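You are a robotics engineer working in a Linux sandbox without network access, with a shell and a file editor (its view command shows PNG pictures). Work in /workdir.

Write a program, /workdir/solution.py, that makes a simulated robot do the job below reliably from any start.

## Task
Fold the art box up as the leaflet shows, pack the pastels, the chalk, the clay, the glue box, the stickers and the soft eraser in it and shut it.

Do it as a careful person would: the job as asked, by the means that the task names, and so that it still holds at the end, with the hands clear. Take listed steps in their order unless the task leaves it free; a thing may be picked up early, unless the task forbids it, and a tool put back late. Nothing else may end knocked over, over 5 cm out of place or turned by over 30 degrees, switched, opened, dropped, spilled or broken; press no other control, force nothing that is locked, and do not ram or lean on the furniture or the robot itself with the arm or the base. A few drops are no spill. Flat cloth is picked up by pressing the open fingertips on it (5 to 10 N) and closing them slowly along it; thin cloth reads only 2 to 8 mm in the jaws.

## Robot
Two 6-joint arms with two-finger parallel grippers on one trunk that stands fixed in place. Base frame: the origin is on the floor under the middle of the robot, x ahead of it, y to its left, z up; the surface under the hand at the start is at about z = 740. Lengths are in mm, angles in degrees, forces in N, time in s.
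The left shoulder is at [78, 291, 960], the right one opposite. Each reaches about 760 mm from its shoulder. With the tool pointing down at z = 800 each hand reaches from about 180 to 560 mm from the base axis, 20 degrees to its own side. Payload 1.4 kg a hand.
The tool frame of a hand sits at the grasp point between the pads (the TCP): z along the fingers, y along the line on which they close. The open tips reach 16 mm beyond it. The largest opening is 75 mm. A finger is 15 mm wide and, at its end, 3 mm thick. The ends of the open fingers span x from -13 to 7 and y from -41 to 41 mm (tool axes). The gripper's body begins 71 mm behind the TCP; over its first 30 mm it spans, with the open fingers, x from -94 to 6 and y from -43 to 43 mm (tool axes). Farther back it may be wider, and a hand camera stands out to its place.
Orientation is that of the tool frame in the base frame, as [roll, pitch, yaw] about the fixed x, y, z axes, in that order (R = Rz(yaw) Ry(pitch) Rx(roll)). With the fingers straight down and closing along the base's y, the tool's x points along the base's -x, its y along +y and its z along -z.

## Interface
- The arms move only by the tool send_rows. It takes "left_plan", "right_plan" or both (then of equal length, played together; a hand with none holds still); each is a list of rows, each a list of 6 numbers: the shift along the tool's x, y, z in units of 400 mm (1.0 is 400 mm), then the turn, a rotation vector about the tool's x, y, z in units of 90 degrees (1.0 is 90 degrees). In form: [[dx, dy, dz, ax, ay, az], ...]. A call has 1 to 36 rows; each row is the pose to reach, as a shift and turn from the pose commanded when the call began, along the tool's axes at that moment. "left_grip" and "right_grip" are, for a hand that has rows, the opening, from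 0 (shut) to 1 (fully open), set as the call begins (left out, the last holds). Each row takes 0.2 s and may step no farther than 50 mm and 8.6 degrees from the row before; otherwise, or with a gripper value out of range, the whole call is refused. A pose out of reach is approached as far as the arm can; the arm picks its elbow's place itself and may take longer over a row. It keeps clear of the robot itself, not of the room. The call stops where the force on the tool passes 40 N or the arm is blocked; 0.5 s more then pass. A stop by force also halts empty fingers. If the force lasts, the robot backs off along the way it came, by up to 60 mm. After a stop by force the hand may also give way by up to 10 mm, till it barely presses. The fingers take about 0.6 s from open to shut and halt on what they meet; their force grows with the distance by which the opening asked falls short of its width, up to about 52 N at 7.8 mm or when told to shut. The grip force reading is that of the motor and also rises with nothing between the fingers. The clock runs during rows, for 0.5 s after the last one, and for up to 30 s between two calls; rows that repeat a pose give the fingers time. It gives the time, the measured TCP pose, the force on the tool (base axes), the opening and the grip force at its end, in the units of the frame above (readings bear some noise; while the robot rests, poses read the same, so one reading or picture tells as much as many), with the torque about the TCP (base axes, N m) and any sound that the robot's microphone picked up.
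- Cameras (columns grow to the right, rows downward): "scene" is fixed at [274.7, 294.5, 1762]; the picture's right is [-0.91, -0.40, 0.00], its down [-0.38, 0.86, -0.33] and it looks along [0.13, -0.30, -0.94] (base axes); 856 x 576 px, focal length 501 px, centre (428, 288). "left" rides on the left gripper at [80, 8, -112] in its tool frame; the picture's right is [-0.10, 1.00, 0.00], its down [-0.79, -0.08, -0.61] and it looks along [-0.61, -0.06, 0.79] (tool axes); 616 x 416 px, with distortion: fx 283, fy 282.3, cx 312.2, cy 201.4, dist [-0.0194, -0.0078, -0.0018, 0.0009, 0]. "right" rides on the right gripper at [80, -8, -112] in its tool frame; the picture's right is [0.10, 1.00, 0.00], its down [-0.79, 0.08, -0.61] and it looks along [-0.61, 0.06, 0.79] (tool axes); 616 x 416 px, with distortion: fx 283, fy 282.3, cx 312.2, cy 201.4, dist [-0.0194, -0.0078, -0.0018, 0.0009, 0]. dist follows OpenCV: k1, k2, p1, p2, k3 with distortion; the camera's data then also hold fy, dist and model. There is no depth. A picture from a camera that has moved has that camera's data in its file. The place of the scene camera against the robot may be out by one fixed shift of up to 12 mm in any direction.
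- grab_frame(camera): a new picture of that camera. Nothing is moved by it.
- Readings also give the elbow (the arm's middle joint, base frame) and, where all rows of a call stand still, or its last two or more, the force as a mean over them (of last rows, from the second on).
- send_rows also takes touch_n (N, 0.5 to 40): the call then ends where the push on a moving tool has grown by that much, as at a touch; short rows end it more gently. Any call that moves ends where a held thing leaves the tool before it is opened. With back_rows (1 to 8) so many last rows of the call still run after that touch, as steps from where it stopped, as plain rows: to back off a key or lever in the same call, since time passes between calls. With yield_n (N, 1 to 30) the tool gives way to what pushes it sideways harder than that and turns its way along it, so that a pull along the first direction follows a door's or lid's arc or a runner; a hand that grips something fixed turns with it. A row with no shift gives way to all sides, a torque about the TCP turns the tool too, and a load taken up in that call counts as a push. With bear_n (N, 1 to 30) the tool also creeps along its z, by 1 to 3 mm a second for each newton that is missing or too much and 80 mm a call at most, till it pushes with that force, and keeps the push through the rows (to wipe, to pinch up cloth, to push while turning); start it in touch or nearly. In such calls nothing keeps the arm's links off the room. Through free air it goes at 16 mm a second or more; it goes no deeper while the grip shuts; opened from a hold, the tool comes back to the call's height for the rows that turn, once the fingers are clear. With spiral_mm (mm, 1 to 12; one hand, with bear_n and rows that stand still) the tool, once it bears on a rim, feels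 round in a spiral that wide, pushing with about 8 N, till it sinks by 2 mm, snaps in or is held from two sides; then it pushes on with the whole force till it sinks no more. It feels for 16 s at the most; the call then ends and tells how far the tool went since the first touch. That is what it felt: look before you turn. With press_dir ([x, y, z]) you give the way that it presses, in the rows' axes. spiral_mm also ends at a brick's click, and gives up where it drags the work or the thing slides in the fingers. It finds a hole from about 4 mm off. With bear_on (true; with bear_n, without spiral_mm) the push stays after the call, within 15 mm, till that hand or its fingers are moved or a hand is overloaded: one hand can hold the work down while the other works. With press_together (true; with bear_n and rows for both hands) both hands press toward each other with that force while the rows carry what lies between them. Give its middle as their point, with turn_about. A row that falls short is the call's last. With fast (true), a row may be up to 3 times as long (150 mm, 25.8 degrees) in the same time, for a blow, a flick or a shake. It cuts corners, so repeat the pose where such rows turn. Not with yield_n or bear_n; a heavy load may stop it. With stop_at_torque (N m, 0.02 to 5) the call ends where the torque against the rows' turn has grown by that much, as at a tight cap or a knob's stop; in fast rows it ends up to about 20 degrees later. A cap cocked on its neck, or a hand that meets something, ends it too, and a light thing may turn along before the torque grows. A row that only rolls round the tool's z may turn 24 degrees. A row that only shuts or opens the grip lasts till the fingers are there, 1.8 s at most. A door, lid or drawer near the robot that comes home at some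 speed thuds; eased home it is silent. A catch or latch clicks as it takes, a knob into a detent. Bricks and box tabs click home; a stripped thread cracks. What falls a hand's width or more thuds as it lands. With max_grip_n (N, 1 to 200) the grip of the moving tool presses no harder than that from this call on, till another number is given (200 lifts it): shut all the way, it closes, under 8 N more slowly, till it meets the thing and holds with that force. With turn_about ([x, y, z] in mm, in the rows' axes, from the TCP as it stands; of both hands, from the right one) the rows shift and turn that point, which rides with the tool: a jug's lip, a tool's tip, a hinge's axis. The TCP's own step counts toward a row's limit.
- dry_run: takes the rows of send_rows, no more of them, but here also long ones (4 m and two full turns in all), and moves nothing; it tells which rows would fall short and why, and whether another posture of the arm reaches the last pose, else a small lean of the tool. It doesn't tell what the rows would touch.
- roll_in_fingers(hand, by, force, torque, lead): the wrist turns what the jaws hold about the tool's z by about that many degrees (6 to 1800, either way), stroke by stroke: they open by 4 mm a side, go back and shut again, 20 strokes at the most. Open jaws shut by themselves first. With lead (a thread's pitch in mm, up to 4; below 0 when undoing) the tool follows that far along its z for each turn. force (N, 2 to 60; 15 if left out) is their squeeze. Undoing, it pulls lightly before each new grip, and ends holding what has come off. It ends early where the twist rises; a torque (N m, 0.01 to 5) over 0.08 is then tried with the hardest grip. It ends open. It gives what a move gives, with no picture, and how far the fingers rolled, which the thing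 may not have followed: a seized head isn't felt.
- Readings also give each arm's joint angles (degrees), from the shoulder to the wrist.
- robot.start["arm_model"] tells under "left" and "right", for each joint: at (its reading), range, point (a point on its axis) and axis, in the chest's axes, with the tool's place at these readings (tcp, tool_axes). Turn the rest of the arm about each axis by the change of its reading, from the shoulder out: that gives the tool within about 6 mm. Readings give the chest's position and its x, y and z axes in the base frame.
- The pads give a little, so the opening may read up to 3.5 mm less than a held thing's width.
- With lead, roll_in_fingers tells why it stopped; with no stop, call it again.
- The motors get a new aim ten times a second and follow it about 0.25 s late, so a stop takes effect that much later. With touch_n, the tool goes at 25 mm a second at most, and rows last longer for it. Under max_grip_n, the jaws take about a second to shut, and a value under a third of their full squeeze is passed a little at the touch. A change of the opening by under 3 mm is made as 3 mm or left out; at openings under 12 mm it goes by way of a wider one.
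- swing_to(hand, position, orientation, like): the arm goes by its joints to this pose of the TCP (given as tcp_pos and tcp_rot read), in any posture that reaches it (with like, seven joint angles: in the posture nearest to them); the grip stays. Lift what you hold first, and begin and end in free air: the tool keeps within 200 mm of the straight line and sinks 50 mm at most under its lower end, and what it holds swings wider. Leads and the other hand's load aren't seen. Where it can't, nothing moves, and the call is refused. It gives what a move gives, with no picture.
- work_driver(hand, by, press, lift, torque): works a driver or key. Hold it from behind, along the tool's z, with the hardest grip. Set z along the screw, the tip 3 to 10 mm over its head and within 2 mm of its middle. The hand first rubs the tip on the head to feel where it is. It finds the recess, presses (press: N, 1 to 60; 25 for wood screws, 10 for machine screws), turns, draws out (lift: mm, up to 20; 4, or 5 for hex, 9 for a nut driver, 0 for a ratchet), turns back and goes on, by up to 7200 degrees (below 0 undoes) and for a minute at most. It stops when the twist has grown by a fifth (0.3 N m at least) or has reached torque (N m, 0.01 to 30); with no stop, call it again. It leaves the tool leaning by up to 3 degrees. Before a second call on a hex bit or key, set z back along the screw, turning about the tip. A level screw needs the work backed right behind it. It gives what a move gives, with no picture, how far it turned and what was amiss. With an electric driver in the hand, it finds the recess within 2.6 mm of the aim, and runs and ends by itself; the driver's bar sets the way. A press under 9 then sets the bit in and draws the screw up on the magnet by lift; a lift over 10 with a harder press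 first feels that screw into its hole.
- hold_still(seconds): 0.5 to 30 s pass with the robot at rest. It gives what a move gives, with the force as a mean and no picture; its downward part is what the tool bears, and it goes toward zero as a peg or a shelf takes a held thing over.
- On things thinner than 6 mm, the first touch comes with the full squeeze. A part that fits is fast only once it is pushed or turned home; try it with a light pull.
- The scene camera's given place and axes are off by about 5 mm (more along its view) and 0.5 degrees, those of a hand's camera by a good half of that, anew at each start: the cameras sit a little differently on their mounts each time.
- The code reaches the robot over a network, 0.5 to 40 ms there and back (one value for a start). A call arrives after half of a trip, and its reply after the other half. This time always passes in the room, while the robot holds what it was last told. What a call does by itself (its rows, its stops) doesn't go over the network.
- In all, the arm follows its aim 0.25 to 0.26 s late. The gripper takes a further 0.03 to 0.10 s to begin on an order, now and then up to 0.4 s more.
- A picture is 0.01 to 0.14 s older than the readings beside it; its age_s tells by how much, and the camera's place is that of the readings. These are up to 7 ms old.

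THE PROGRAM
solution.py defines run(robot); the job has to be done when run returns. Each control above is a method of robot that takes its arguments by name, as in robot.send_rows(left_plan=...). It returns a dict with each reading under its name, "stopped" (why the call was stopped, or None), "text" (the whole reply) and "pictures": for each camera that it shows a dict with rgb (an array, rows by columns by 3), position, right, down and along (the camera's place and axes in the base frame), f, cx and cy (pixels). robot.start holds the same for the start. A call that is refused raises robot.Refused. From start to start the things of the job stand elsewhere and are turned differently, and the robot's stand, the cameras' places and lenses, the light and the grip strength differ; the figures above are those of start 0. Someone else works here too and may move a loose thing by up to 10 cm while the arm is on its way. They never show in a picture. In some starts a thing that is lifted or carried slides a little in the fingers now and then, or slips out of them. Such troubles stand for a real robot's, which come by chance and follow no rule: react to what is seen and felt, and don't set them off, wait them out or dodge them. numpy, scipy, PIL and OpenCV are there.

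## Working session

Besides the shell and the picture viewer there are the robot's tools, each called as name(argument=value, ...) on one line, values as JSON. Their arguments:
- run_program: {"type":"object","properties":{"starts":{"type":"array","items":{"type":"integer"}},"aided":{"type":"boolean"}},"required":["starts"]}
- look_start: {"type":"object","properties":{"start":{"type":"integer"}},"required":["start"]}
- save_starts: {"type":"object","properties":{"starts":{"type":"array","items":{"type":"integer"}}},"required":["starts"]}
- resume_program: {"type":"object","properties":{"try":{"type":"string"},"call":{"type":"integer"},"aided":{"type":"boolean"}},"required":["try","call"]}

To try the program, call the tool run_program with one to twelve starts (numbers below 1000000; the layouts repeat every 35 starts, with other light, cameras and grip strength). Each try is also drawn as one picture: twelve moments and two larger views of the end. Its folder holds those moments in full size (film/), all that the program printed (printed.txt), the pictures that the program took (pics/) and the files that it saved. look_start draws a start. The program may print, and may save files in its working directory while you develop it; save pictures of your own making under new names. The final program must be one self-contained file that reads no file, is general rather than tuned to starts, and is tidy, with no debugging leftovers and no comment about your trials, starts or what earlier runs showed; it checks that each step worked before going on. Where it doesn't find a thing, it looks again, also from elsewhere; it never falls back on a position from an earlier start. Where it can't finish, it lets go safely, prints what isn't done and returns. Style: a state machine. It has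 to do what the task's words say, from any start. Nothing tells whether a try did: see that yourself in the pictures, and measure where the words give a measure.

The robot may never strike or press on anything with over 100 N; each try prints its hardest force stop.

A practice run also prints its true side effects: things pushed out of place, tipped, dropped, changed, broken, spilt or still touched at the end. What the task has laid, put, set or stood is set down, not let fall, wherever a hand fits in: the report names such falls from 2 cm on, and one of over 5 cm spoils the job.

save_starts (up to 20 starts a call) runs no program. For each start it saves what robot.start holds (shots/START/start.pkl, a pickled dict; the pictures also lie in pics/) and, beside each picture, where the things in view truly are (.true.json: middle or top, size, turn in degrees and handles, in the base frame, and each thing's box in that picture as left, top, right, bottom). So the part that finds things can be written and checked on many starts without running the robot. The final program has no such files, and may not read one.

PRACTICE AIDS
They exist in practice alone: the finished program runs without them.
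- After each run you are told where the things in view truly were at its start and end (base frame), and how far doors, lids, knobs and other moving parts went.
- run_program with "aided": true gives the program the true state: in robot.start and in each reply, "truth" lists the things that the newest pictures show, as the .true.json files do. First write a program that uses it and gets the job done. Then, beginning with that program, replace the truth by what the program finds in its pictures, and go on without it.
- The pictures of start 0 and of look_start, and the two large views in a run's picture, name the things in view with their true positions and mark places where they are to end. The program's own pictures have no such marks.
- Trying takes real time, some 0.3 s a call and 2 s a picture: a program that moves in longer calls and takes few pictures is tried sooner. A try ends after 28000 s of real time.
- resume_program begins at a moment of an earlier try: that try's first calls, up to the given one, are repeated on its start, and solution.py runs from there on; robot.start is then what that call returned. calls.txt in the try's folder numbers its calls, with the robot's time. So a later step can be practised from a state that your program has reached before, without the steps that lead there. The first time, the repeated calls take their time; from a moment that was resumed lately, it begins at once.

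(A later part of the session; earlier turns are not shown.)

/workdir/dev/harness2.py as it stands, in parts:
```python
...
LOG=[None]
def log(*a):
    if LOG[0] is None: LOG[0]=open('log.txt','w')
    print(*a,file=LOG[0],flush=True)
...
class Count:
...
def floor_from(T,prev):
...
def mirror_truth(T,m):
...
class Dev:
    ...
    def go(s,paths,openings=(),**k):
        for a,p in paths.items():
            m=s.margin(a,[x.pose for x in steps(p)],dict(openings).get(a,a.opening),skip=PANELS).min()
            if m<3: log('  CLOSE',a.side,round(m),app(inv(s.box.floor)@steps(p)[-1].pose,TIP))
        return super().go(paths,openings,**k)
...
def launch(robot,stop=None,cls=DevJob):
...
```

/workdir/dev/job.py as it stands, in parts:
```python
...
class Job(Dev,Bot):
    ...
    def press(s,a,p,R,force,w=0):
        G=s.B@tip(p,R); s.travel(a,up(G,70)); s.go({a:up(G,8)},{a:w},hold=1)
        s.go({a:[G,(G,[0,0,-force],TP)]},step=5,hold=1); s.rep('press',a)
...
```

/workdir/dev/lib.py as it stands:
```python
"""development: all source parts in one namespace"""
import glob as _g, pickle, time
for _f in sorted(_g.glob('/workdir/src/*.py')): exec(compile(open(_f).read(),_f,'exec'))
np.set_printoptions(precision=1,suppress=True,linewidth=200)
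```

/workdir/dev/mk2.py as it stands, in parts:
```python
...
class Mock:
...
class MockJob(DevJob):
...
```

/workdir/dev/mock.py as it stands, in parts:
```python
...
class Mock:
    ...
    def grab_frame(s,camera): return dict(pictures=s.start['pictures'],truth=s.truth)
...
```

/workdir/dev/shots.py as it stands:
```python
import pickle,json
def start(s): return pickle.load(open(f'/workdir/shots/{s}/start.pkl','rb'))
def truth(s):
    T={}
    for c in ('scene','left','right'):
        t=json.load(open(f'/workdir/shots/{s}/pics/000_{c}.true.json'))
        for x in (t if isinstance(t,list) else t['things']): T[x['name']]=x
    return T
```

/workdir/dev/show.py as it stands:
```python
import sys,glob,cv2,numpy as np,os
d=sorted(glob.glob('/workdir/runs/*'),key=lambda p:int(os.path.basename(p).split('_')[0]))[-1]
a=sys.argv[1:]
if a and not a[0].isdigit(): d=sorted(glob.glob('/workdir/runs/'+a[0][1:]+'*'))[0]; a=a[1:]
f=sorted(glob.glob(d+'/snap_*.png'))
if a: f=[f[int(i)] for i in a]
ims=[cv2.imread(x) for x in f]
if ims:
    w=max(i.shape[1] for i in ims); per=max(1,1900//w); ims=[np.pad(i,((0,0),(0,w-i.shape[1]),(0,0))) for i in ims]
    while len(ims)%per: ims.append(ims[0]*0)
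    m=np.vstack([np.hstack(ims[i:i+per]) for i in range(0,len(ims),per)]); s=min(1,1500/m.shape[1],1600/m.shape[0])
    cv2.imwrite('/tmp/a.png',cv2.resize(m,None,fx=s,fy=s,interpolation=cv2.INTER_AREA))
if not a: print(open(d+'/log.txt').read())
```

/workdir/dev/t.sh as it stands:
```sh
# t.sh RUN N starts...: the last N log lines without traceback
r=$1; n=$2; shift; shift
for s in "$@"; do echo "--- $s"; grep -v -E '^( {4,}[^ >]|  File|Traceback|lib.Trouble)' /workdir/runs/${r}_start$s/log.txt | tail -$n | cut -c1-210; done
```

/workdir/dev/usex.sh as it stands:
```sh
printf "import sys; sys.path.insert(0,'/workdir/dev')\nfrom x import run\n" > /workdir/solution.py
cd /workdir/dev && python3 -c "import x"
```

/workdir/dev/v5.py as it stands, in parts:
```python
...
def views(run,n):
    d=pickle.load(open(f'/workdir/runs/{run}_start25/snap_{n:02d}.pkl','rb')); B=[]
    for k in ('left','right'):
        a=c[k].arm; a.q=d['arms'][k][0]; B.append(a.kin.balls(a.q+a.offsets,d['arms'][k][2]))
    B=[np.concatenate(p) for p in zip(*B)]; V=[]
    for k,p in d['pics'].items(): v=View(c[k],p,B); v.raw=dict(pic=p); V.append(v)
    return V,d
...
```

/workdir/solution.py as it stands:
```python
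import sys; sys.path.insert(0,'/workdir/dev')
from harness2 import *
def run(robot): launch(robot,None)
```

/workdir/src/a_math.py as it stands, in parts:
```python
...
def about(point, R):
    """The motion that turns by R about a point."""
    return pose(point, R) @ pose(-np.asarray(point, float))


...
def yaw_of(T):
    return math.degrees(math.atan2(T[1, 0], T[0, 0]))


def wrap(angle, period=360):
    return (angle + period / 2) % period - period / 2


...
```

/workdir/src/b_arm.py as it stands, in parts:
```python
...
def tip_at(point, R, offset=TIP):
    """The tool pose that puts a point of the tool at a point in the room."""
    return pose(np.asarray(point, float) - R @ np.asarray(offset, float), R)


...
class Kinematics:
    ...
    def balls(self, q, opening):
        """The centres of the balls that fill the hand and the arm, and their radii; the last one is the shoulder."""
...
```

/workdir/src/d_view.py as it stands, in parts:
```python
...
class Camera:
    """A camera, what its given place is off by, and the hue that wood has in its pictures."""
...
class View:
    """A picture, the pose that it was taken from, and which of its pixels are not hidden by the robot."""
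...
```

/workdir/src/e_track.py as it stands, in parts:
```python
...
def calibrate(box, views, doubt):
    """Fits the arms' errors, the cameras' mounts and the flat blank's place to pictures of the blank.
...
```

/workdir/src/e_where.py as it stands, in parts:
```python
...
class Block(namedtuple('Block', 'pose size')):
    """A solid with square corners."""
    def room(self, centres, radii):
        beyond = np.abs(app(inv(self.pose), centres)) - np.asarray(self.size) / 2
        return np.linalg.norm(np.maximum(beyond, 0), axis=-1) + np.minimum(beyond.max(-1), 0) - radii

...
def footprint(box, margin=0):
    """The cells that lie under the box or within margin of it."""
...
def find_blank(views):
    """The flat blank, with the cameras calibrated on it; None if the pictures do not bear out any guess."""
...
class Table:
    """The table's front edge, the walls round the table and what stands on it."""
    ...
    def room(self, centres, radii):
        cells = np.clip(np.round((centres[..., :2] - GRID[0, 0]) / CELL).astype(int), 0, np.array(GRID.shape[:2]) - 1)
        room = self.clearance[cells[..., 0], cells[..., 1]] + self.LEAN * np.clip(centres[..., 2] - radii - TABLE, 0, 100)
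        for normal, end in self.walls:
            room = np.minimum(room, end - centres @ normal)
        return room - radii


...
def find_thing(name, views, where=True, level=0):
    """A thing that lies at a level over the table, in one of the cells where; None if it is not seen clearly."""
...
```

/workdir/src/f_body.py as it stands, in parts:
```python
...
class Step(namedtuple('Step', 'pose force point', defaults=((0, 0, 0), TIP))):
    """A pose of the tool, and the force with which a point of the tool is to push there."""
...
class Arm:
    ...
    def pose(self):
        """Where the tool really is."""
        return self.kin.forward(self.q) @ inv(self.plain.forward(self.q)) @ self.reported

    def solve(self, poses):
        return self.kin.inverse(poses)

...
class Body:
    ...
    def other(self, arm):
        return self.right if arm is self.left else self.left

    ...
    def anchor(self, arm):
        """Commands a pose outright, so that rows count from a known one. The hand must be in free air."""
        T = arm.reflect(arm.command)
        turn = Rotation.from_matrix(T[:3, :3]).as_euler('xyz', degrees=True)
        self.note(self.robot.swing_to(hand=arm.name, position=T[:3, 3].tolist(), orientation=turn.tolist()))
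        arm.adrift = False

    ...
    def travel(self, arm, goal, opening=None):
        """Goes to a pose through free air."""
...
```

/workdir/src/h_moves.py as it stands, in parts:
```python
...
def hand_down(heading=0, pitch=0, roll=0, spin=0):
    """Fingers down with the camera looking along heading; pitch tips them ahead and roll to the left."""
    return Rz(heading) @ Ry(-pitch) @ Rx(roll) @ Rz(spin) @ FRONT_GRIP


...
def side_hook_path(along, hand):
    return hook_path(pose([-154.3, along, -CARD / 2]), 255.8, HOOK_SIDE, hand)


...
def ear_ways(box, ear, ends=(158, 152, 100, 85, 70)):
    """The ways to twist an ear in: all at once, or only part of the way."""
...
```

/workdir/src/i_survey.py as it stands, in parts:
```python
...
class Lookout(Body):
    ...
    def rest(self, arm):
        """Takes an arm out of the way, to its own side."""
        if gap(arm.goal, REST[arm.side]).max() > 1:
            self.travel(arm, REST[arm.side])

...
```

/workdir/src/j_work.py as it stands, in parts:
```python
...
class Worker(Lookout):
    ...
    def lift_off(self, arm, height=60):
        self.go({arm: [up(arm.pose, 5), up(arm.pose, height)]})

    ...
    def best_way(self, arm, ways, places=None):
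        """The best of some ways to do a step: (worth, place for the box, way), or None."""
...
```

View /workdir/runs/058_start3/film.png

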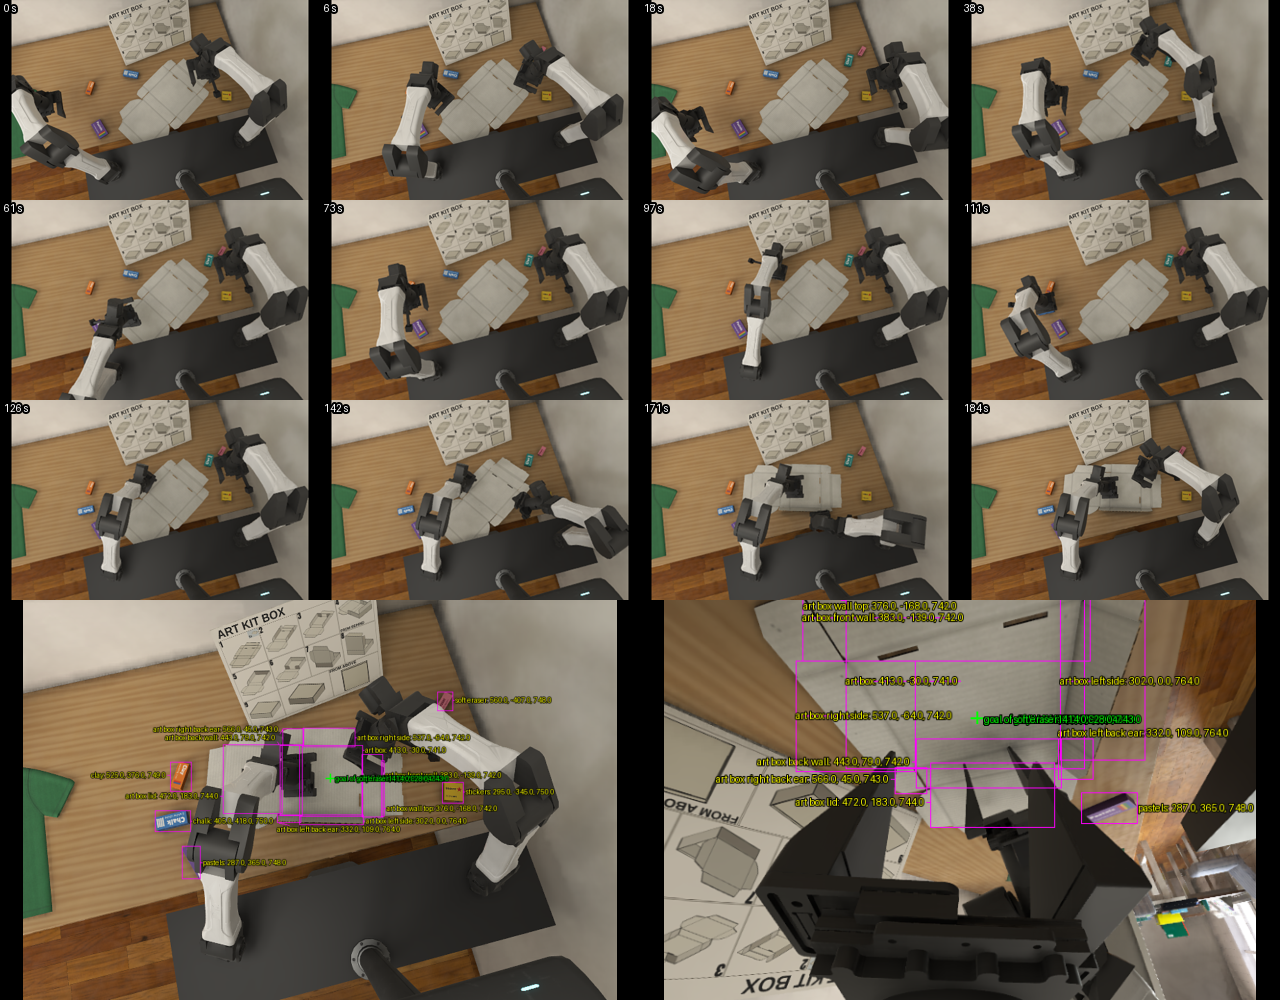

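```bash
cd /workdir; sed -n 66,86p runs/058_start3/calls.txt | cut -c1-200; grep -h -E "^work|side:|near far" runs/058_*/log.txt | cut -c1-170; python3 dev/show.py r058_start18 3 4 6
```

```text
66 115.4 s grab_frame
67 115.5 s grab_frame
68 115.5 s grab_frame
69 118.2 s send_rows
70 120.0 s send_rows
71 125.8 s send_rows
72 130.8 s send_rows
73 132.0 s send_rows
74 133.7 s send_rows
75 136.9 s send_rows
76 142.0 s send_rows
77 146.4 s send_rows
78 148.7 s send_rows
79 150.3 s send_rows
80 152.2 s send_rows
81 154.8 s send_rows
82 156.0 s send_rows
83 159.6 s send_rows
84 161.5 s send_rows
85 163.8 s send_rows
86 165.6 s send_rows
work 1.8 [415. -28.] -20 ['chalk'] 0 left [6]
  side: l tip [-104.9   20.6   92.9] err [15.7 -1.4 11.8] [ 0.4 -4.1 -0.8] F [ 4.2 -1.9 -2. ] w 2.0
SNAP 1 near far 0.87 [420. -28.] -19 err [0.1 0.5 0. ] tilt 0 far=17 near=58
work 7.2 [ 415. -108.] -20 [] 0 right [5, 2]
  side: r tip [-108.6  -11.2   90.9] err [12.   2.6 10.9] [-0.2 -3.5  0.6] F [ 3.6  1.6 -1.2] w 2.0
SNAP 1 near far 0.89 [ 419. -106.] -21 err [ 0.5 -0.1 -0.3] tilt 0 far=17 near=58
work 11.3 [385. -44.] -10 [] 0 left [7, 6]
  side: l tip [-105.7   14.1  100.8] err [ 3.2 -2.8  4.5] [ 0.  -1.1 -0.8] F [ 1.3 -0.3  0.3] w 2.1
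SNAP 1 near far 0.90 [383. -48.] -10 err [1.6 0.3 0.1] tilt 0 far=18 near=57
work 11.5 [385.  20.] -15 [] 0 left [7, 7]
  side: l tip [-100.1   17.6   99.7] err [12.3 -3.1 10.7] [-0.4 -2.9  0.2] F [ 5.5 -1.9 -2.9] w 2.2
SNAP 1 near far 0.92 [380.  22.] -15 err [0.6 0.1 0.1] tilt 0 far=19 near=58
work 9.5 [ 385. -124.] -10 [] 0 left [6, 6]
  side: l tip [-106.7   15.8   97.2] err [ 2.8 -2.1  3.3] [-0.1 -0.7 -0.8] F [0.  0.9 0.9] w 2.0
SNAP 1 near far 0.88 [ 384. -128.] -10 err [ 1.6 -0.3  0.2] tilt 0 far=18 near=57
work 4.8 [400. -92.] -20 ['clay'] 0 right [-2]
work 5.4 [ 400. -108.] -15 ['stickers'] 0 left [6, 2]
  side: l tip [-104.3   15.5  100.1] err [ 5.6 -3.8  6.8] [-0.7 -1.2 -0.8] F [ 2.6 -1.  -0.3] w 1.9
SNAP 1 near far 0.86 [ 400. -112.] -15 err [ 0.8 -0.1 -0.1] tilt 0 far=18 near=57
work 4.5 [400. -60.] -15 ['chalk'] 0 right [7]
  side: r tip [-123.3  -22.6   78.2] err [11.5  0.2  8.4] [-1.2 -3.   1.8] F [ 2.4  2.2 -1.4] w 1.9
SNAP 1 near far 0.86 [415. -32.] -15 err [ 0.9 -0.2  0. ] tilt 0 far=0 near=57
work 9.7 [430. -28.] -25 [] 0 right [5, -2]
  side: r tip [-108.    45.1   93.1] err [6.3 2.9 6.2] [ 0.4 -1.4  0.6] F [ 2.9  0.8 -1.1] w 2.2
SNAP 1 near far 0.85 [429. -27.] -25 err [ 0.8 -0.3 -0.3] tilt 0 far=15 near=57
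work 3.6 [400. -44.] -20 ['stickers'] 0 right [7]
  side: r tip [-108.3  -20.6   91.2] err [8.2 1.6 7.1] [-0.6 -2.2  0.7] F [ 3.1  0.6 -0.7] w 1.9
SNAP 1 near far 0.91 [401. -41.] -21 err [-0.  -0.9 -0.1] tilt 0 far=17 near=58
work 5.4 [385. -28.] -15 ['soft eraser'] 0 left [7, 7]
```

View /tmp/a.png

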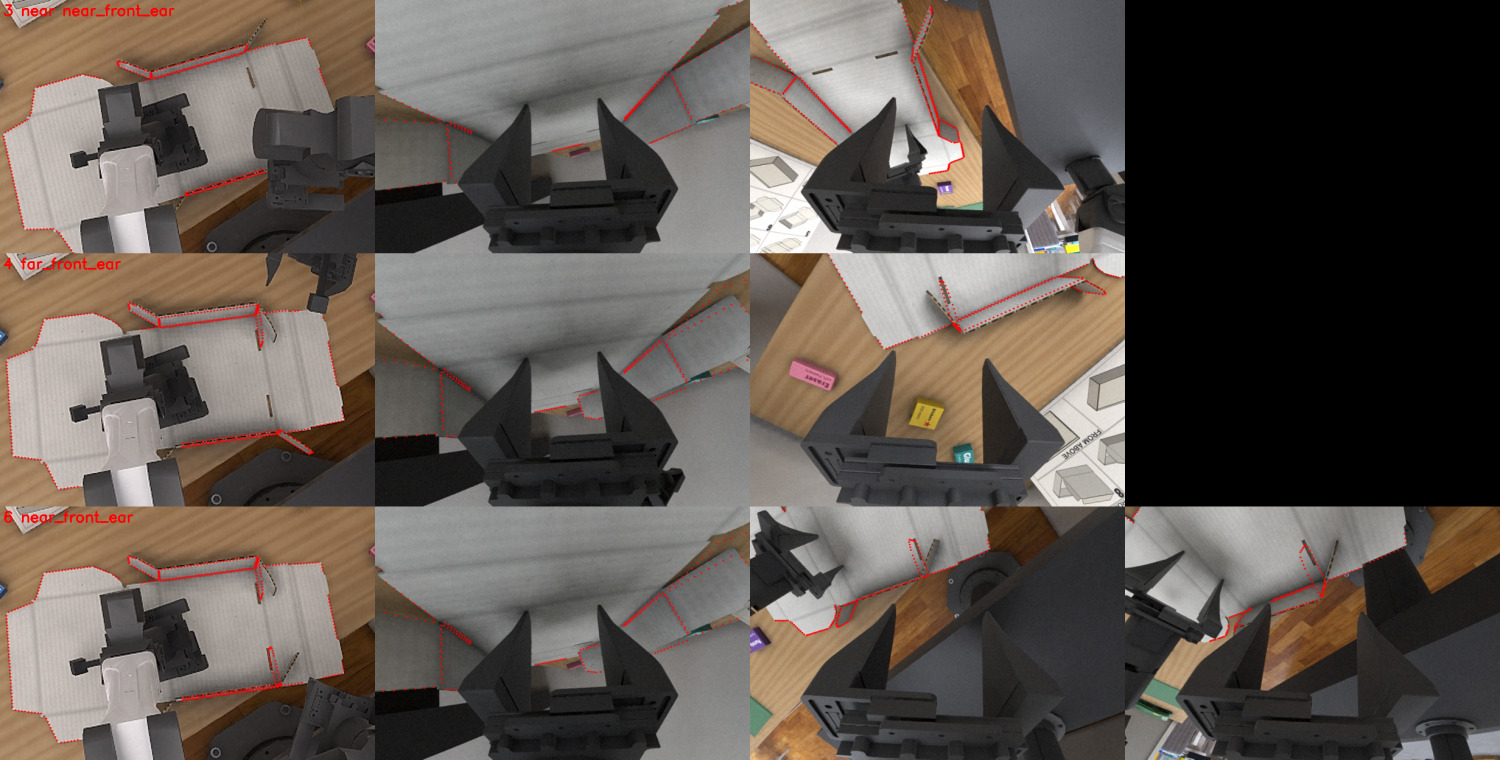

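```bash
cd /workdir; for s in 0 2 13 14 25 30 32; do grep -h -A3 -m1 "^plan" runs/058_start$s/log.txt | cut -c1-150 | grep -v -E "grip|SNAP" | tr '\n' ' '; echo; done; ls runs/058_start18/film; sed -n 93,104p runs/058_start18/calls.txt; grep -h -A1 -E "^SNAP 0" runs/058_start*/log.txt | grep OFF | cut -c1-150
```

```text
plan 12   bent: r tip [ 84.  -46.7  35.6] err [-0.7 -3.3  2.6] [-0.4 -0.2  3.1] F [-0.1 -2.2  1.5] w 2.3 
plan 10   bent: r tip [ 85.3 -44.5  35.2] err [-0.4 -1.2  1.6] [ 0.1 -0.2  2.3] F [-0.2 -1.2  1.1] w 2.2 
plan 12   bent: r tip [ 85.1 -44.7  36.8] err [-0.1 -1.4  3.5] [ 0.1 -0.3  2.5] F [ 0.3 -2.   2.2] w 2.0 
plan 12   bent: r tip [ 85.1 -51.7  34.3] err [-0.2 -8.4  1. ] [-1.5 -0.6  6.1] F [-0.4 -4.2  3.1] w 2.5 
plan 12   bent: r tip [ 87.3 -43.5  36.7] err [ 2.5 -0.2  3.6] [ 0.1 -0.6  0.2] F [ 0.5 -1.1  1.6] w 1.9 
plan 9   bent: r tip [ 81.1 -43.6  37.2] err [0.1 1.6 4. ] [ 0.3 -0.3  0.7] F [2.4 2.7 0. ] w 2.2 
plan 12   bent: r tip [ 86.1 -43.4  36.9] err [ 0.5 -0.1  3.4] [-0.  -0.3  0.9] F [0.7 0.1 1.4] w 2.2 
00_0s.png
01_12s.png
02_38s.png
03_56s.png
04_99s.png
05_118s.png
06_148s.png
07_177s.png
08_217s.png
09_238s.png
10_283s.png
11_319s.png
93 194.4 s grab_frame
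94 194.4 s grab_frame
95 194.4 s grab_frame
96 197.3 s send_rows
97 198.4 s send_rows
98 200.1 s send_rows
99 207.9 s send_rows
100 208.6 s send_rows
101 211.3 s send_rows
102 212.7 s send_rows
103 213.8 s send_rows
104 214.7 s send_rows
  OFF left [40.1  8.4] call 111 [ 33.2  23.6 122.8  -4.9  67.1 -78.9] [ 33.1  23.4 121.7 -11.6  68.  -79.6]
  OFF right [39.  8.] call 79 [ 29.7  -2.3 156.8 -16.9  76.4 -68.9] [ 29.5  -2.2 155.4 -23.   78.3 -69.8]
  OFF left [15.8  2.9] call 60 [ 56.3  -2.1 159.4 -23.2 103.1 -56.8] [ 57.1  -2.1 160.2 -21.7 102.  -54.8]
  OFF right [54.5 12.2] call 76 [  19.1   -5.6  157.     4.    57.4 -103.8] [  19.4   -6.3  155.3   -4.7   54.2 -105. ]
  OFF right [28.8  6. ] call 85 [ 44.3  11.1 140.8 -18.4  92.3 -61.3] [ 43.6  11.3 140.  -23.4  94.1 -62.3]
  OFF right [34.2  7. ] call 76 [ 40.7   9.6 142.6 -14.5  71.3 -79.8] [ 40.7   9.7 141.5 -20.   72.3 -80.6]
```

```bash
cd /workdir/dev; cat > /tmp/a.py <<'E'
import sys; sys.path.insert(0,'/workdir/dev')
from mk2 import *
import harness2,io
harness2.LOG[0]=io.StringIO()
def load(run,state,k=0):
    f=sorted(glob.glob(f'/workdir/runs/{run}/k2_{state}_*.pkl'),key=lambda f:float(f.split('_')[-1][:-4]))[k]; ck=pickle.load(open(f,'rb'))
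    j=MockJob.__new__(MockJob); j.__dict__.update(ck['d']); j.robot=Count(Mock(),ck['n']); j.mock=True; return j
if __name__=='__main__':
  for s in (18,14,0,2,13,25,32):
    j=load(f'058_start{s}','front_ears'); w,place,way=j.best_way(j.right,ear_ways(j.box,'far_front_ear'))
    out=[]
    for k in (9,11,12,13):
        T=place@way.path[k].pose; q=j.right.solve(T)[0]; c,r=j.right.kin.balls(q,3); c2,r2=j.left.kin.balls(j.left.q,60)
        D=np.linalg.norm(c[:,None]-c2,axis=-1)-r[:,None]-r2; a,b=np.unravel_index(D.argmin(),D.shape)
        tr=j.table.room(c,r); out.append((k,round(D.min()),int(a),int(b),round(tr.min()),int(tr.argmin())))
    print(s,round(w),out,q, app(inv(place),c[40]))
E
python3 /tmp/a.py; cp /tmp/a.py ck.py
```

```text
18 8 [(9, 106, 36, 27, 71, 54), (11, 83, 40, 27, 71, 54), (12, 68, 40, 27, 71, 54), (13, 64, 40, 27, 71, 54)] [ 22.6  46.1  88.8  41.1  74.8 108.3] [ 59.3  -4.9 175.3]
14 12 [(9, 96, 36, 27, 114, 54), (11, 62, 40, 30, 114, 54), (12, 37, 40, 30, 114, 54), (13, 30, 40, 27, 114, 54)] [20.2 42.7 90.3 44.  88.3 98.5] [ 47.4  27.8 159.1]
0 12 [(9, 94, 36, 27, 109, 54), (11, 57, 40, 30, 109, 54), (12, 33, 40, 30, 109, 54), (13, 26, 40, 27, 109, 54)] [ 20.9  48.1  80.6  48.9  89.7 102.7] [ 44.7  27.8 158.2]
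2 10 [(9, 97, 36, 27, 163, 54), (11, 62, 40, 30, 163, 54), (12, 38, 40, 30, 163, 54), (13, 32, 40, 27, 163, 54)] [ 9.8 41.7 92.5 46.6 89.9 87.7] [ 49.6  27.8 159.9]
13 12 [(9, 93, 36, 27, 166, 54), (11, 57, 40, 30, 166, 54), (12, 33, 40, 30, 166, 54), (13, 28, 40, 27, 166, 54)] [ 10.2  46.3  85.   50.5  88.9 101.7] [ 47.   27.9 159. ]
25 12 [(9, 94, 36, 27, 144, 49), (11, 59, 40, 30, 144, 49), (12, 34, 40, 30, 144, 49), (13, 27, 40, 27, 144, 49)] [11.4 43.3 89.4 47.4 90.1 91.4] [ 45.2  27.9 158.4]
32 12 [(9, 93, 36, 27, 64, 54), (11, 56, 40, 30, 64, 54), (12, 33, 40, 30, 64, 54), (13, 28, 40, 27, 64, 54)] [ 19.8  46.7  83.8  51.6  89.6 106.5] [ 49.   27.9 159.8]
```

View /workdir/runs/058_start18/film/08_217s.png

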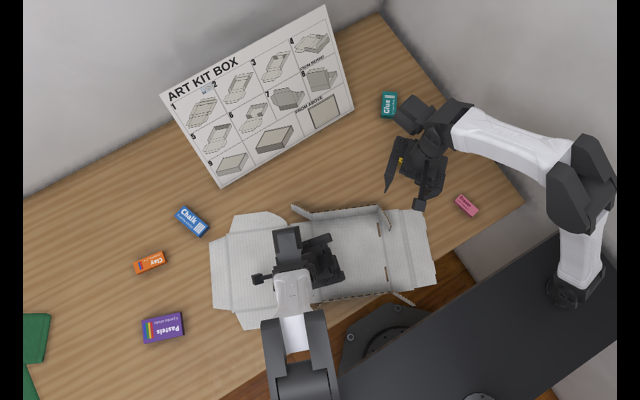

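```bash
cd /workdir/dev; cat > x.py <<'E'
from harness2 import *
class X(DevJob):
    first='test'; shift=np.eye(4)
    def truth(s):
        T={t['name']:t for c in ('scene','left') for t in mirror_truth(s.robot.grab_frame(camera=c)['truth'],s.mirror)}
        return floor_from(T,None)
    def test(s):
        for a in (s.left,s.right): s.anchor(a); s.rest(a)
        s.box=Box(s.truth()); arm=s.left; n=int(os.getcwd().split('start')[-1])
        for force in {3:(4,8),10:(6,12),14:(16,3)}[n]:
            for sign in (1,-1):
                B=s.box.floor; p=app(B,[0,70,0]); T=tip_at([*p[:2],TABLE+CARD],hand_down(-20,10))
                M=pose([10*sign,50*sign,0])@about(p,Rz(-20*sign))
                s.travel(arm,up(T,40),75); s.go({arm:up(T,8)},wait=1); s.go({arm:[Step(T),Step(T,(0,0,-force))]},stride=5,wait=1)
                A=arm.pose; F0=arm.force
                s.go({arm:Step(M@T,(0,0,-force))},stride=10,turn=3,wait=2); A2=arm.pose; F=arm.force
                s.go({arm:Step(A2)},stride=5); s.lift_off(arm,50)
                B2=s.truth(); s.box=Box(B2)
                log(force,sign,'F',F0,F,'hand',app(A2,TIP)-app(A,TIP),round(wrap(yaw_of(A2)-yaw_of(A)),1),'card',app(B2,[0,70,0])-p,round(yaw_of(B2)-yaw_of(B),1))
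def run(robot): launch(robot,None,X)
E
sh usex.sh; cat ../solution.py
```

```text
import sys; sys.path.insert(0,'/workdir/dev')
from x import run
```

run_program(starts=[3,10,14], aided=true)

```text
start 3: the program ran to its end; ended at 46 s after 38 calls; force stops 0; side effects: none; picture: runs/059_start3/film.png
truly, at the start (base frame, mm): art box middle [386.0, -65.0, 741.0], turned 33.0 degrees; pastels middle [287.0, 365.0, 748.0], turned -161.0 degrees; art box inside top [385.0, -63.0, 743.0], turned 33.0 degrees; chalk middle [549.0, 138.0, 750.0], turned 64.0 degrees; clay middle [525.0, 376.0, 749.0], turned 152.0 degrees; glue box middle [523.0, -315.0, 750.0], turned -30.0 degrees; stickers middle [295.0, -345.0, 750.0], turned -108.0 degrees; soft eraser middle [560.0, -407.0, 748.0], turned -45.0 degrees; art box left front ear middle [340.0, -229.0, 741.0], turned to -0.0 degrees (shut 90.0, open 0.0); art box left side middle [278.0, -134.0, 741.0], turned to 0.0 degrees (shut 90.0, open 0.0); art box front wall middle [448.0, -160.0, 741.0], turned to -0.0 degrees (shut 90.0, open 0.0); art box wall top middle [464.0, -185.0, 741.0], turned to -0.0 degrees (shut 90.0, open 0.0); art box inner wall middle [480.0, -210.0, 741.0], turned to -0.0 degrees (shut 90.0, open 0.0); art box left back ear middle [218.0, -40.0, 741.0], turned to 0.0 degrees (shut 90.0, open 0.0); art box back wall middle [325.0, 30.0, 741.0], turned to -0.0 degrees (shut 90.0, open 0.0); art box right front ear middle [555.0, -90.0, 741.0], turned to -0.0 degrees (shut 90.0, open 0.0)
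truly, at the end (base frame, mm): art box middle [403.0, -56.0, 742.0], turned 33.0 degrees; pastels middle [287.0, 365.0, 748.0], turned -161.0 degrees; art box inside top [402.0, -55.0, 743.0], turned 33.0 degrees; chalk middle [549.0, 138.0, 750.0], turned 64.0 degrees; clay middle [525.0, 376.0, 749.0], turned 152.0 degrees; glue box middle [523.0, -315.0, 750.0], turned -30.0 degrees; stickers middle [295.0, -345.0, 750.0], turned -108.0 degrees; soft eraser middle [560.0, -407.0, 748.0], turned -45.0 degrees; art box back wall middle [341.0, 39.0, 742.0], turned to 0.0 degrees (shut 90.0, open 0.0); art box left back ear middle [234.0, -31.0, 742.0], turned to 0.0 degrees (shut 90.0, open 0.0); art box right back ear middle [449.0, 108.0, 742.0], turned to 0.0 degrees (shut 90.0, open 0.0); art box lid middle [283.0, 129.0, 742.0], turned to -0.0 degrees (shut 90.0, open 0.0); art box left side middle [295.0, -126.0, 742.0], turned to 0.0 degrees (shut 90.0, open 0.0); art box right side middle [511.0, 13.0, 742.0], turned to 0.0 degrees (shut 90.0, open 0.0); art box left lid wing middle [182.0, 68.0, 742.0], turned to 0.0 degrees (shut 90.0, open 0.0); art box right lid wing middle [380.0, 196.0, 742.0], turned to 0.0 degrees (shut 90.0, open 0.0)
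truly, parts that move: art box left front ear turns from 90 (shut) to 0 (open) degrees: -0 at the start, -0 to -0 on the way, -0 at the end; art box left side turns from 90 (shut) to 0 (open) degrees: 0 at the start, 0 to 0 on the way, 0 at the end; art box front wall turns from 90 (shut) to 0 (open) degrees: -0 at the start, -0 to -0 on the way, 0 at the end; art box wall top turns from 90 (shut) to 0 (open) degrees: -0 at the start, -0 to -0 on the way, -0 at the end; art box inner wall turns from 90 (shut) to 0 (open) degrees: -0 at the start, -0 to -0 on the way, -0 at the end; art box left back ear turns from 90 (shut) to 0 (open) degrees: 0 at the start, 0 to 0 on the way, 0 at the end; art box back wall turns from 90 (shut) to 0 (open) degrees: -0 at the start, -0 to -0 on the way, 0 at the end; art box right front ear turns from 90 (shut) to 0 (open) degrees: -0 at the start, -0 to -0 on the way, -0 at the end

start 10: the program ran to its end; ended at 23 s after 17 calls; force stops 0; side effects: art box back is still touched; picture: runs/059_start10/film.png
truly, at the start (base frame, mm): art box middle [413.0, -158.0, 741.0], turned 36.0 degrees; pastels middle [297.0, 263.0, 748.0], turned 66.0 degrees; art box inside top [412.0, -157.0, 743.0], turned 36.0 degrees; chalk middle [615.0, 295.0, 750.0], turned -178.0 degrees; clay middle [410.0, 275.0, 749.0], turned -19.0 degrees; glue box middle [354.0, -446.0, 750.0], turned -178.0 degrees; stickers middle [443.0, -480.0, 750.0], turned -166.0 degrees; soft eraser middle [526.0, -393.0, 748.0], turned 113.0 degrees; art box left front ear middle [376.0, -325.0, 741.0], turned to -0.0 degrees (shut 90.0, open 0.0); art box left side middle [309.0, -234.0, 741.0], turned to 0.0 degrees (shut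 90.0, open 0.0); art box right lid wing middle [374.0, 93.0, 741.0], turned to 0.0 degrees (shut 90.0, open 0.0); green gym shirt middle [478.0, 830.0, 742.0], its own corners (two of the hem, then the upper outer ends) [[246.0, 663.0, 742.0], [246.0, 996.0, 742.0], [593.0, 1082.0, 743.0], [592.0, 577.0, 743.0]], the middle of its top edge [680.0, 830.0, 742.0], 100% lying open; art box lid flap middle [220.0, 104.0, 741.0], turned to 0.0 degrees (shut 90.0, open 0.0); art box inner wall middle [515.0, -297.0, 741.0], turned to -0.0 degrees (shut 90.0, open 0.0); art box wall top middle [497.0, -273.0, 741.0], turned to -0.0 degrees (shut 90.0, open 0.0); art box left back ear middle [243.0, -143.0, 741.0], turned to 0.0 degrees (shut 90.0, open 0.0)
truly, at the end (base frame, mm): art box middle [422.0, -143.0, 741.0], turned 36.0 degrees; pastels middle [297.0, 263.0, 748.0], turned 66.0 degrees; art box inside top [421.0, -141.0, 743.0], turned 36.0 degrees; chalk middle [615.0, 295.0, 750.0], turned -178.0 degrees; clay middle [410.0, 275.0, 749.0], turned -19.0 degrees; glue box middle [354.0, -446.0, 750.0], turned -178.0 degrees; stickers middle [443.0, -480.0, 750.0], turned -166.0 degrees; soft eraser middle [526.0, -393.0, 748.0], turned 113.0 degrees; art box back wall middle [355.0, -51.0, 741.0], turned to -0.0 degrees (shut 90.0, open 0.0); art box left back ear middle [252.0, -127.0, 742.0], turned to 0.0 degrees (shut 90.0, open 0.0); art box right back ear middle [459.0, 24.0, 742.0], turned to 0.0 degrees (shut 90.0, open 0.0); art box left side middle [318.0, -218.0, 742.0], turned to 0.0 degrees (shut 90.0, open 0.0); art box right side middle [526.0, -67.0, 742.0], turned to 0.0 degrees (shut 90.0, open 0.0); art box lid middle [292.0, 36.0, 741.0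], turned to 0.0 degrees (shut 90.0, open 0.0); art box front wall middle [489.0, -234.0, 742.0], turned to -0.0 degrees (shut 90.0, open 0.0); art box left lid wing middle [195.0, -30.0, 742.0], turned to 0.0 degrees (shut 90.0, open 0.0)
truly, parts that move: art box left front ear turns from 90 (shut) to 0 (open) degrees: -0 at the start, -0 to -0 on the way, -0 at the end; art box left side turns from 90 (shut) to 0 (open) degrees: 0 at the start, 0 to 0 on the way, 0 at the end; art box right lid wing turns from 90 (shut) to 0 (open) degrees: 0 at the start, 0 to 0 on the way, 0 at the end; art box lid flap turns from 90 (shut) to 0 (open) degrees: 0 at the start, 0 to 0 on the way, 0 at the end; art box inner wall turns from 90 (shut) to 0 (open) degrees: -0 at the start, -0 to -0 on the way, -0 at the end; art box wall top turns from 90 (shut) to 0 (open) degrees: -0 at the start, -0 to -0 on the way, -0 at the end; art box left back ear turns from 90 (shut) to 0 (open) degrees: 0 at the start, 0 to 0 on the way, 0 at the end; art box lid turns from 90 (shut) to 0 (open) degrees: -0 at the start, -0 to -0 on the way, 0 at the end

start 14: the program ran to its end; ended at 47 s after 38 calls; force stops 0; side effects: none; picture: runs/059_start14/film.png
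truly, at the start (base frame, mm): art box middle [403.0, -8.0, 741.0], turned 13.0 degrees; pastels middle [376.0, 423.0, 748.0], turned -135.0 degrees; art box inside top [402.0, -6.0, 743.0], turned 13.0 degrees; chalk middle [529.0, 366.0, 750.0], turned 22.0 degrees; clay middle [485.0, 473.0, 749.0], turned 177.0 degrees; glue box middle [393.0, -315.0, 750.0], turned -177.0 degrees; stickers middle [608.0, -388.0, 750.0], turned 114.0 degrees; soft eraser middle [532.0, -308.0, 748.0], turned -16.0 degrees; art box lid middle [354.0, 208.0, 741.0], turned to -0.0 degrees (shut 90.0, open 0.0); art box back wall middle [378.0, 102.0, 741.0], turned to -0.0 degrees (shut 90.0, open 0.0); art box left front ear middle [303.0, -146.0, 741.0], turned to -0.0 degrees (shut 90.0, open 0.0); art box wall top middle [435.0, -148.0, 741.0], turned to -0.0 degrees (shut 90.0, open 0.0); art box inner wall middle [441.0, -176.0, 741.0], turned to -0.0 degrees (shut 90.0, open 0.0); art box front wall middle [428.0, -119.0, 741.0], turned to -0.0 degrees (shut 90.0, open 0.0); art box left lid wing middle [238.0, 185.0, 741.0], turned to 0.0 degrees (shut 90.0, open 0.0); art box left back ear middle [253.0, 73.0, 741.0], turned to 0.0 degrees (shut 90.0, open 0.0)
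truly, at the end (base frame, mm): art box middle [416.0, 3.0, 742.0], turned 13.0 degrees; pastels middle [376.0, 423.0, 748.0], turned -135.0 degrees; art box inside top [416.0, 5.0, 743.0], turned 13.0 degrees; chalk middle [529.0, 366.0, 750.0], turned 22.0 degrees; clay middle [485.0, 473.0, 749.0], turned 177.0 degrees; glue box middle [393.0, -315.0, 750.0], turned -177.0 degrees; stickers middle [608.0, -388.0, 750.0], turned 114.0 degrees; soft eraser middle [532.0, -308.0, 748.0], turned -16.0 degrees; art box back wall middle [390.0, 114.0, 741.0], turned to -0.0 degrees (shut 90.0, open 0.0); art box left side middle [291.0, -26.0, 742.0], turned to 0.0 degrees (shut 90.0, open 0.0); art box left back ear middle [266.0, 84.0, 742.0], turned to 0.0 degrees (shut 90.0, open 0.0); art box front wall middle [442.0, -107.0, 742.0], turned to 0.0 degrees (shut 90.0, open 0.0); art box right side middle [541.0, 33.0, 742.0], turned to 0.0 degrees (shut 90.0, open 0.0); art box right back ear middle [515.0, 142.0, 742.0], turned to 0.0 degrees (shut 90.0, open 0.0); art box wall top middle [449.0, -136.0, 742.0], turned to 0.0 degrees (shut 90.0, open 0.0); art box left front ear middle [317.0, -135.0, 742.0], turned to 0.0 degrees (shut 90.0, open 0.0)
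truly, parts that move: art box lid turns from 90 (shut) to 0 (open) degrees: -0 at the start, -0 to -0 on the way, 0 at the end; art box back wall turns from 90 (shut) to 0 (open) degrees: -0 at the start, -0 to -0 on the way, -0 at the end; art box left front ear turns from 90 (shut) to 0 (open) degrees: -0 at the start, -0 to -0 on the way, 0 at the end; art box wall top turns from 90 (shut) to 0 (open) degrees: -0 at the start, -0 to -0 on the way, 0 at the end; art box inner wall turns from 90 (shut) to 0 (open) degrees: -0 at the start, -0 to -0 on the way, -0 at the end; art box front wall turns from 90 (shut) to 0 (open) degrees: -0 at the start, -0 to -0 on the way, 0 at the end; art box left lid wing turns from 90 (shut) to 0 (open) degrees: 0 at the start, 0 to 0 on the way, 0 at the end; art box left back ear turns from 90 (shut) to 0 (open) degrees: 0 at the start, 0 to 0 on the way, 0 at the end
```

```bash
cd /workdir; for s in 3 10 14; do grep -v -E "CLOSE|OFF" runs/059_start$s/log.txt | cut -c1-200; done
```

```text
4 1 F [0.3 0.7 4.1] [ 0.9 -3.1  4.1] hand [ 7.7 37.2 -0.2] -20.4 card [ 9.4 22.3  0. ] -0.6
4 -1 F [1.5 0.5 6.3] [-0.1  3.1  5.7] hand [-14.5 -28.7   1.9] 18.8 card [ -0.2 -24.3   0. ] 0.6
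8 1 F [ 0.9 -0.3 10.7] [-0.4 -3.1  6.3] hand [ 6.1 33.6  0.9] -20.6 card [ 8.9 20.1  0. ] -0.4
8 -1 F [-0.5  1.4  9.1] [ 1.1  5.7 12.5] hand [-15.1 -11.9   3.5] 18.3 card [-0.9 -9.5  0. ] 0.3
== None at call 36, 46 s, cpu 0.3
6 1 F [-2.1  3.   7.5] [-1.8 -3.5  7.1] hand [ 2.9 28.9  2. ] -20.4 card [ 9.2 15.3  0. ] -0.1
TROUBLE test a pose is out of reach of the left arm
               ~~~~~~~~~~~~~~~~^^
  File "/workdir/dev/x.py", line 16, in test
    s.go({arm:Step(M@T,(0,0,-force))},stride=10,turn=3,wait=2); A2=arm.pose; F=arm.force
    ~~~~^^^^^^^^^^^^^^^^^^^^^^^^^^^^^^^^^^^^^^^^^^^^^^^^^^^^^^
  File "/workdir/dev/harness2.py", line 57, in go
    return super().go(paths,openings,**k)
           ~~~~~~~~~~^^^^^^^^^^^^^^^^^^^^
  File "/workdir/src/f_body.py", line 201, in go
    commands = {arm: [arm.command_for(step) for step in path] for arm, path in paths.items()}
                      ~~~~~~~~~~~~~~~^^^^^^
  File "/workdir/src/f_body.py", line 63, in command_for
    raise Trouble(f'a pose is out of reach of the {self.name} arm')
lib.Trouble: a pose is out of reach of the left arm

16 1 F [-1.7 -0.4 18.4] [-4.  -5.5 17.3] hand [-4.1 15.3  3. ] -19.8 card [5.3 7.1 0. ] -0.3
16 -1 F [-1.2  0.8 19.2] [ 0.   8.7 22.7] hand [-15.1  -2.    7. ] 18.6 card [-0.1 -0.2  0. ] 0.1
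3 1 F [-0.7 -0.7  2.9] [ 0.4 -1.2  1.4] hand [ 8.7 41.1 -0.9] -19.7 card [ 9.4 15.9  0. ] -0.4
3 -1 F [-1.2 -0.2  3.5] [0.2 1.1 2.2] hand [ -7.7 -39.1   0.8] 19.6 card [ -2.3 -11.3   0. ] 1.1
== None at call 36, 47 s, cpu 0.3
```

```bash
cd /workdir/dev; cat > /tmp/a.py <<'E'
import sys; sys.path.insert(0,'/workdir/dev')
from ck import *
for s in (5,22,3,18,14,0,13):
    j=load(f'058_start{s}','hook_side'); arm=j.plan.carrier; h=j.other(arm); B=j.box.floor
    qh=h.solve(B@j.plan.press[-1].pose)[0]; path=side_hook_path(-app(j.plan.grip,TIP)[1],arm.kin.sign)
    out=[]
    for k in (0,2,7,11):
        q=arm.solve(B@path[k].pose)[0]; c,r=arm.kin.balls(q,40); c2,r2=h.kin.balls(qh,0)
        D=np.linalg.norm(c[:,None]-c2,axis=-1)-r[:,None]-r2; a,b=np.unravel_index(D.argmin(),D.shape)
        tr=Block(pose(TRUNK.mean(0)),TRUNK[1]-TRUNK[0]).room(c,r)[:-1]
        out.append((k,round(D.min()),int(a),int(b),round(tr.min()),int(tr.argmin())))
    print(s,arm.side,B[:2,3].round(),round(yaw_of(B)),out,q.round(),app(j.plan.press[-1].pose,TIP)[:2])
E
python3 /tmp/a.py; cd ..; sh dev/t.sh 058 14 5 | head -12;  sh dev/t.sh 058 14 6; tail -5 runs/058_start6/calls.txt; grep -A14 "^TROUBLE" runs/058_start6/log.txt | grep File
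```

```text
5 left [386. -18.] 12 [(0, 13, 50, 48, 33, 34), (2, 31, 50, 51, 32, 40), (7, 117, 49, 51, 28, 34), (11, 115, 49, 51, 34, 31)] [ 71.  14. 133.  -8. 123. -31.] [126. -65.]
22 right [ 367. -100.] 20 [(0, 153, 49, 43, 8, 30), (2, 158, 49, 43, 10, 30), (7, 185, 13, 28, 26, 30), (11, 165, 0, 28, 26, 30)] [ 29. -25. 170. -10.  69. -87.] [126.  65.]
3 right [387. -66.] 33 [(0, 158, 49, 43, 33, 30), (2, 158, 49, 28, 35, 30), (7, 185, 13, 28, 62, 30), (11, 165, 0, 28, 60, 30)] [  19.   -6.  156.   -3.   55. -105.] [126.  65.]
18 left [390.  59.] 0 [(0, 90, 50, 48, 33, 34), (2, 107, 50, 48, 35, 34), (7, 185, 49, 45, 37, 34), (11, 165, 14, 30, 35, 28)] [ 53.  -3. 157. -20. 102. -58.] [126. -65.]
14 left [402.  -5.] 13 [(0, 25, 50, 48, 48, 40), (2, 46, 50, 51, 47, 40), (7, 130, 49, 51, 43, 34), (11, 122, 49, 51, 49, 31)] [ 63.  16. 133.  -6. 116. -38.] [126. -65.]
0 left [522. -44.] -22 [(0, 117, 50, 46, 59, 53), (2, 123, 50, 45, 56, 53), (7, 158, 27, 30, 63, 53), (11, 142, 14, 30, 71, 53)] [ 33.  24. 122.  -9.  68. -79.] [126. -65.]
13 right [ 450. -110.] 6 [(0, 99, 50, 45, 71, 53), (2, 103, 50, 45, 69, 53), (7, 159, 10, 28, 74, 53), (11, 139, 0, 28, 76, 53)] [ 30.  -2. 156. -21.  78. -69.] [126.  75.]
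--- 5
  CLOSE right -2 [-202.3 -285.1    3.1]
  put: r tip [-198.6 -286.7    4.2] err [ 3.7 -1.6  1.1] [-0.2 -0.8  0.1] F [ 0.4 -0.5  3.1] w 24.9
  found soft eraser [ 252.6 -339.7  748. ] err [1.1 1.8 0. ] 1 (60, 26, 16) tilt 0
  put soft eraser [2.6 0.6]
== hook_side at call 65, 114 s, cpu 4.7
SNAP 0 look 0.93 [386. -18.] 12 err [0.3 0.6 0.3] tilt 0 
  route left -2
   >> ['left hand out of reach, approached as far as the arm can: row 11 (row 11: the arm would meet the other arm; short by 22.0 mm and 3.0 degrees)']
  route left -10
   >> ['left hand out of reach, approached as far as the arm can: row 1 (row 1: the arm would meet the other arm; short by 17.0 mm and 0.0 degrees)']
  route left -12
--- 6
  route left -2
  route left -11
  route left -10
  route left -26
TROUBLE survey there is no free way for the left arm

53 94.0 s send_rows
54 96.5 s send_rows
55 96.5 s grab_frame
56 96.6 s grab_frame
57 96.6 s grab_frame
  File "/workdir/dev/harness2.py", line 106, in survey
  File "/workdir/src/i_survey.py", line 131, in survey
  File "/workdir/src/i_survey.py", line 27, in look_round
  File "/workdir/src/f_body.py", line 187, in travel
```

```bash
cd /workdir/dev; cat > sv.py <<'E'
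"""sv.py RUN: replays the survey's pictures"""
from ck import *
def replay(run):
    raw=pickle.load(open(f'/workdir/runs/{run}/views.pkl','rb'))
    arms={s:Arm(s,raw[0]['mirror']) for s in ('left','right')}; cams={'scene':Camera('scene'),**{s:a.camera for s,a in arms.items()}}; V=[]
    for r in raw:
        if r['cam']!='scene': arms[r['cam']].q=r['q']
        V.append(View(cams[r['cam']],r['pic'],r['balls'])); V[-1].raw=r
    b=find_blank(V[:14]); b=calibrate(b,V,2)[0]
    return V,b,arms
def sheet(V,extra=None,cols=4,out='/tmp/a.png'):
    ims=[]
    for k,v in enumerate(V):
        im=np.ascontiguousarray(v.raw['pic']['rgb'][:,:,::-1]); im[v.free<.5]//=2
        if extra: extra(v,im)
        im=cv2.resize(im,(462,312),interpolation=cv2.INTER_AREA); cv2.putText(im,str(k),(5,20),0,.7,(0,0,255),2); ims.append(im)
    while len(ims)%cols: ims.append(ims[0]*0)
    cv2.imwrite(out,np.vstack([np.hstack(ims[i:i+cols]) for i in range(0,len(ims),cols)]))
E
cat > /tmp/a.py <<'E'
import sys; sys.path.insert(0,'/workdir/dev')
from sv import *
V,b,arms=replay('058_start6')
f={n:find_thing(n,V,~footprint(b)) for n in THINGS}; print({n:v and v.pose[:2,3].round() for n,v in f.items()})
t=Table(V[:14],b,[]); print(t.pose[:2,3],t.walls)
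im=np.dstack([t.bare*120,np.clip(t.clearance,0,255),(t.clearance==0)*255]).astype(np.uint8)[::-1,::-1]; cv2.imwrite('/tmp/b.png',cv2.resize(im,None,fx=2,fy=2))
sheet([v for v in V[:14] if v.camera.name!='right'],cols=3)
E
python3 /tmp/a.py
```

```text
{'pastels': None, 'glue box': array([ 328., -343.]), 'stickers': array([ 458., -425.]), 'chalk': array([275., 279.]), 'clay': array([665., 237.]), 'soft eraser': array([ 491., -295.])}
[206.8 -77.2] [(array([ 0., -1.,  0.]), np.float64(476.0))]
```

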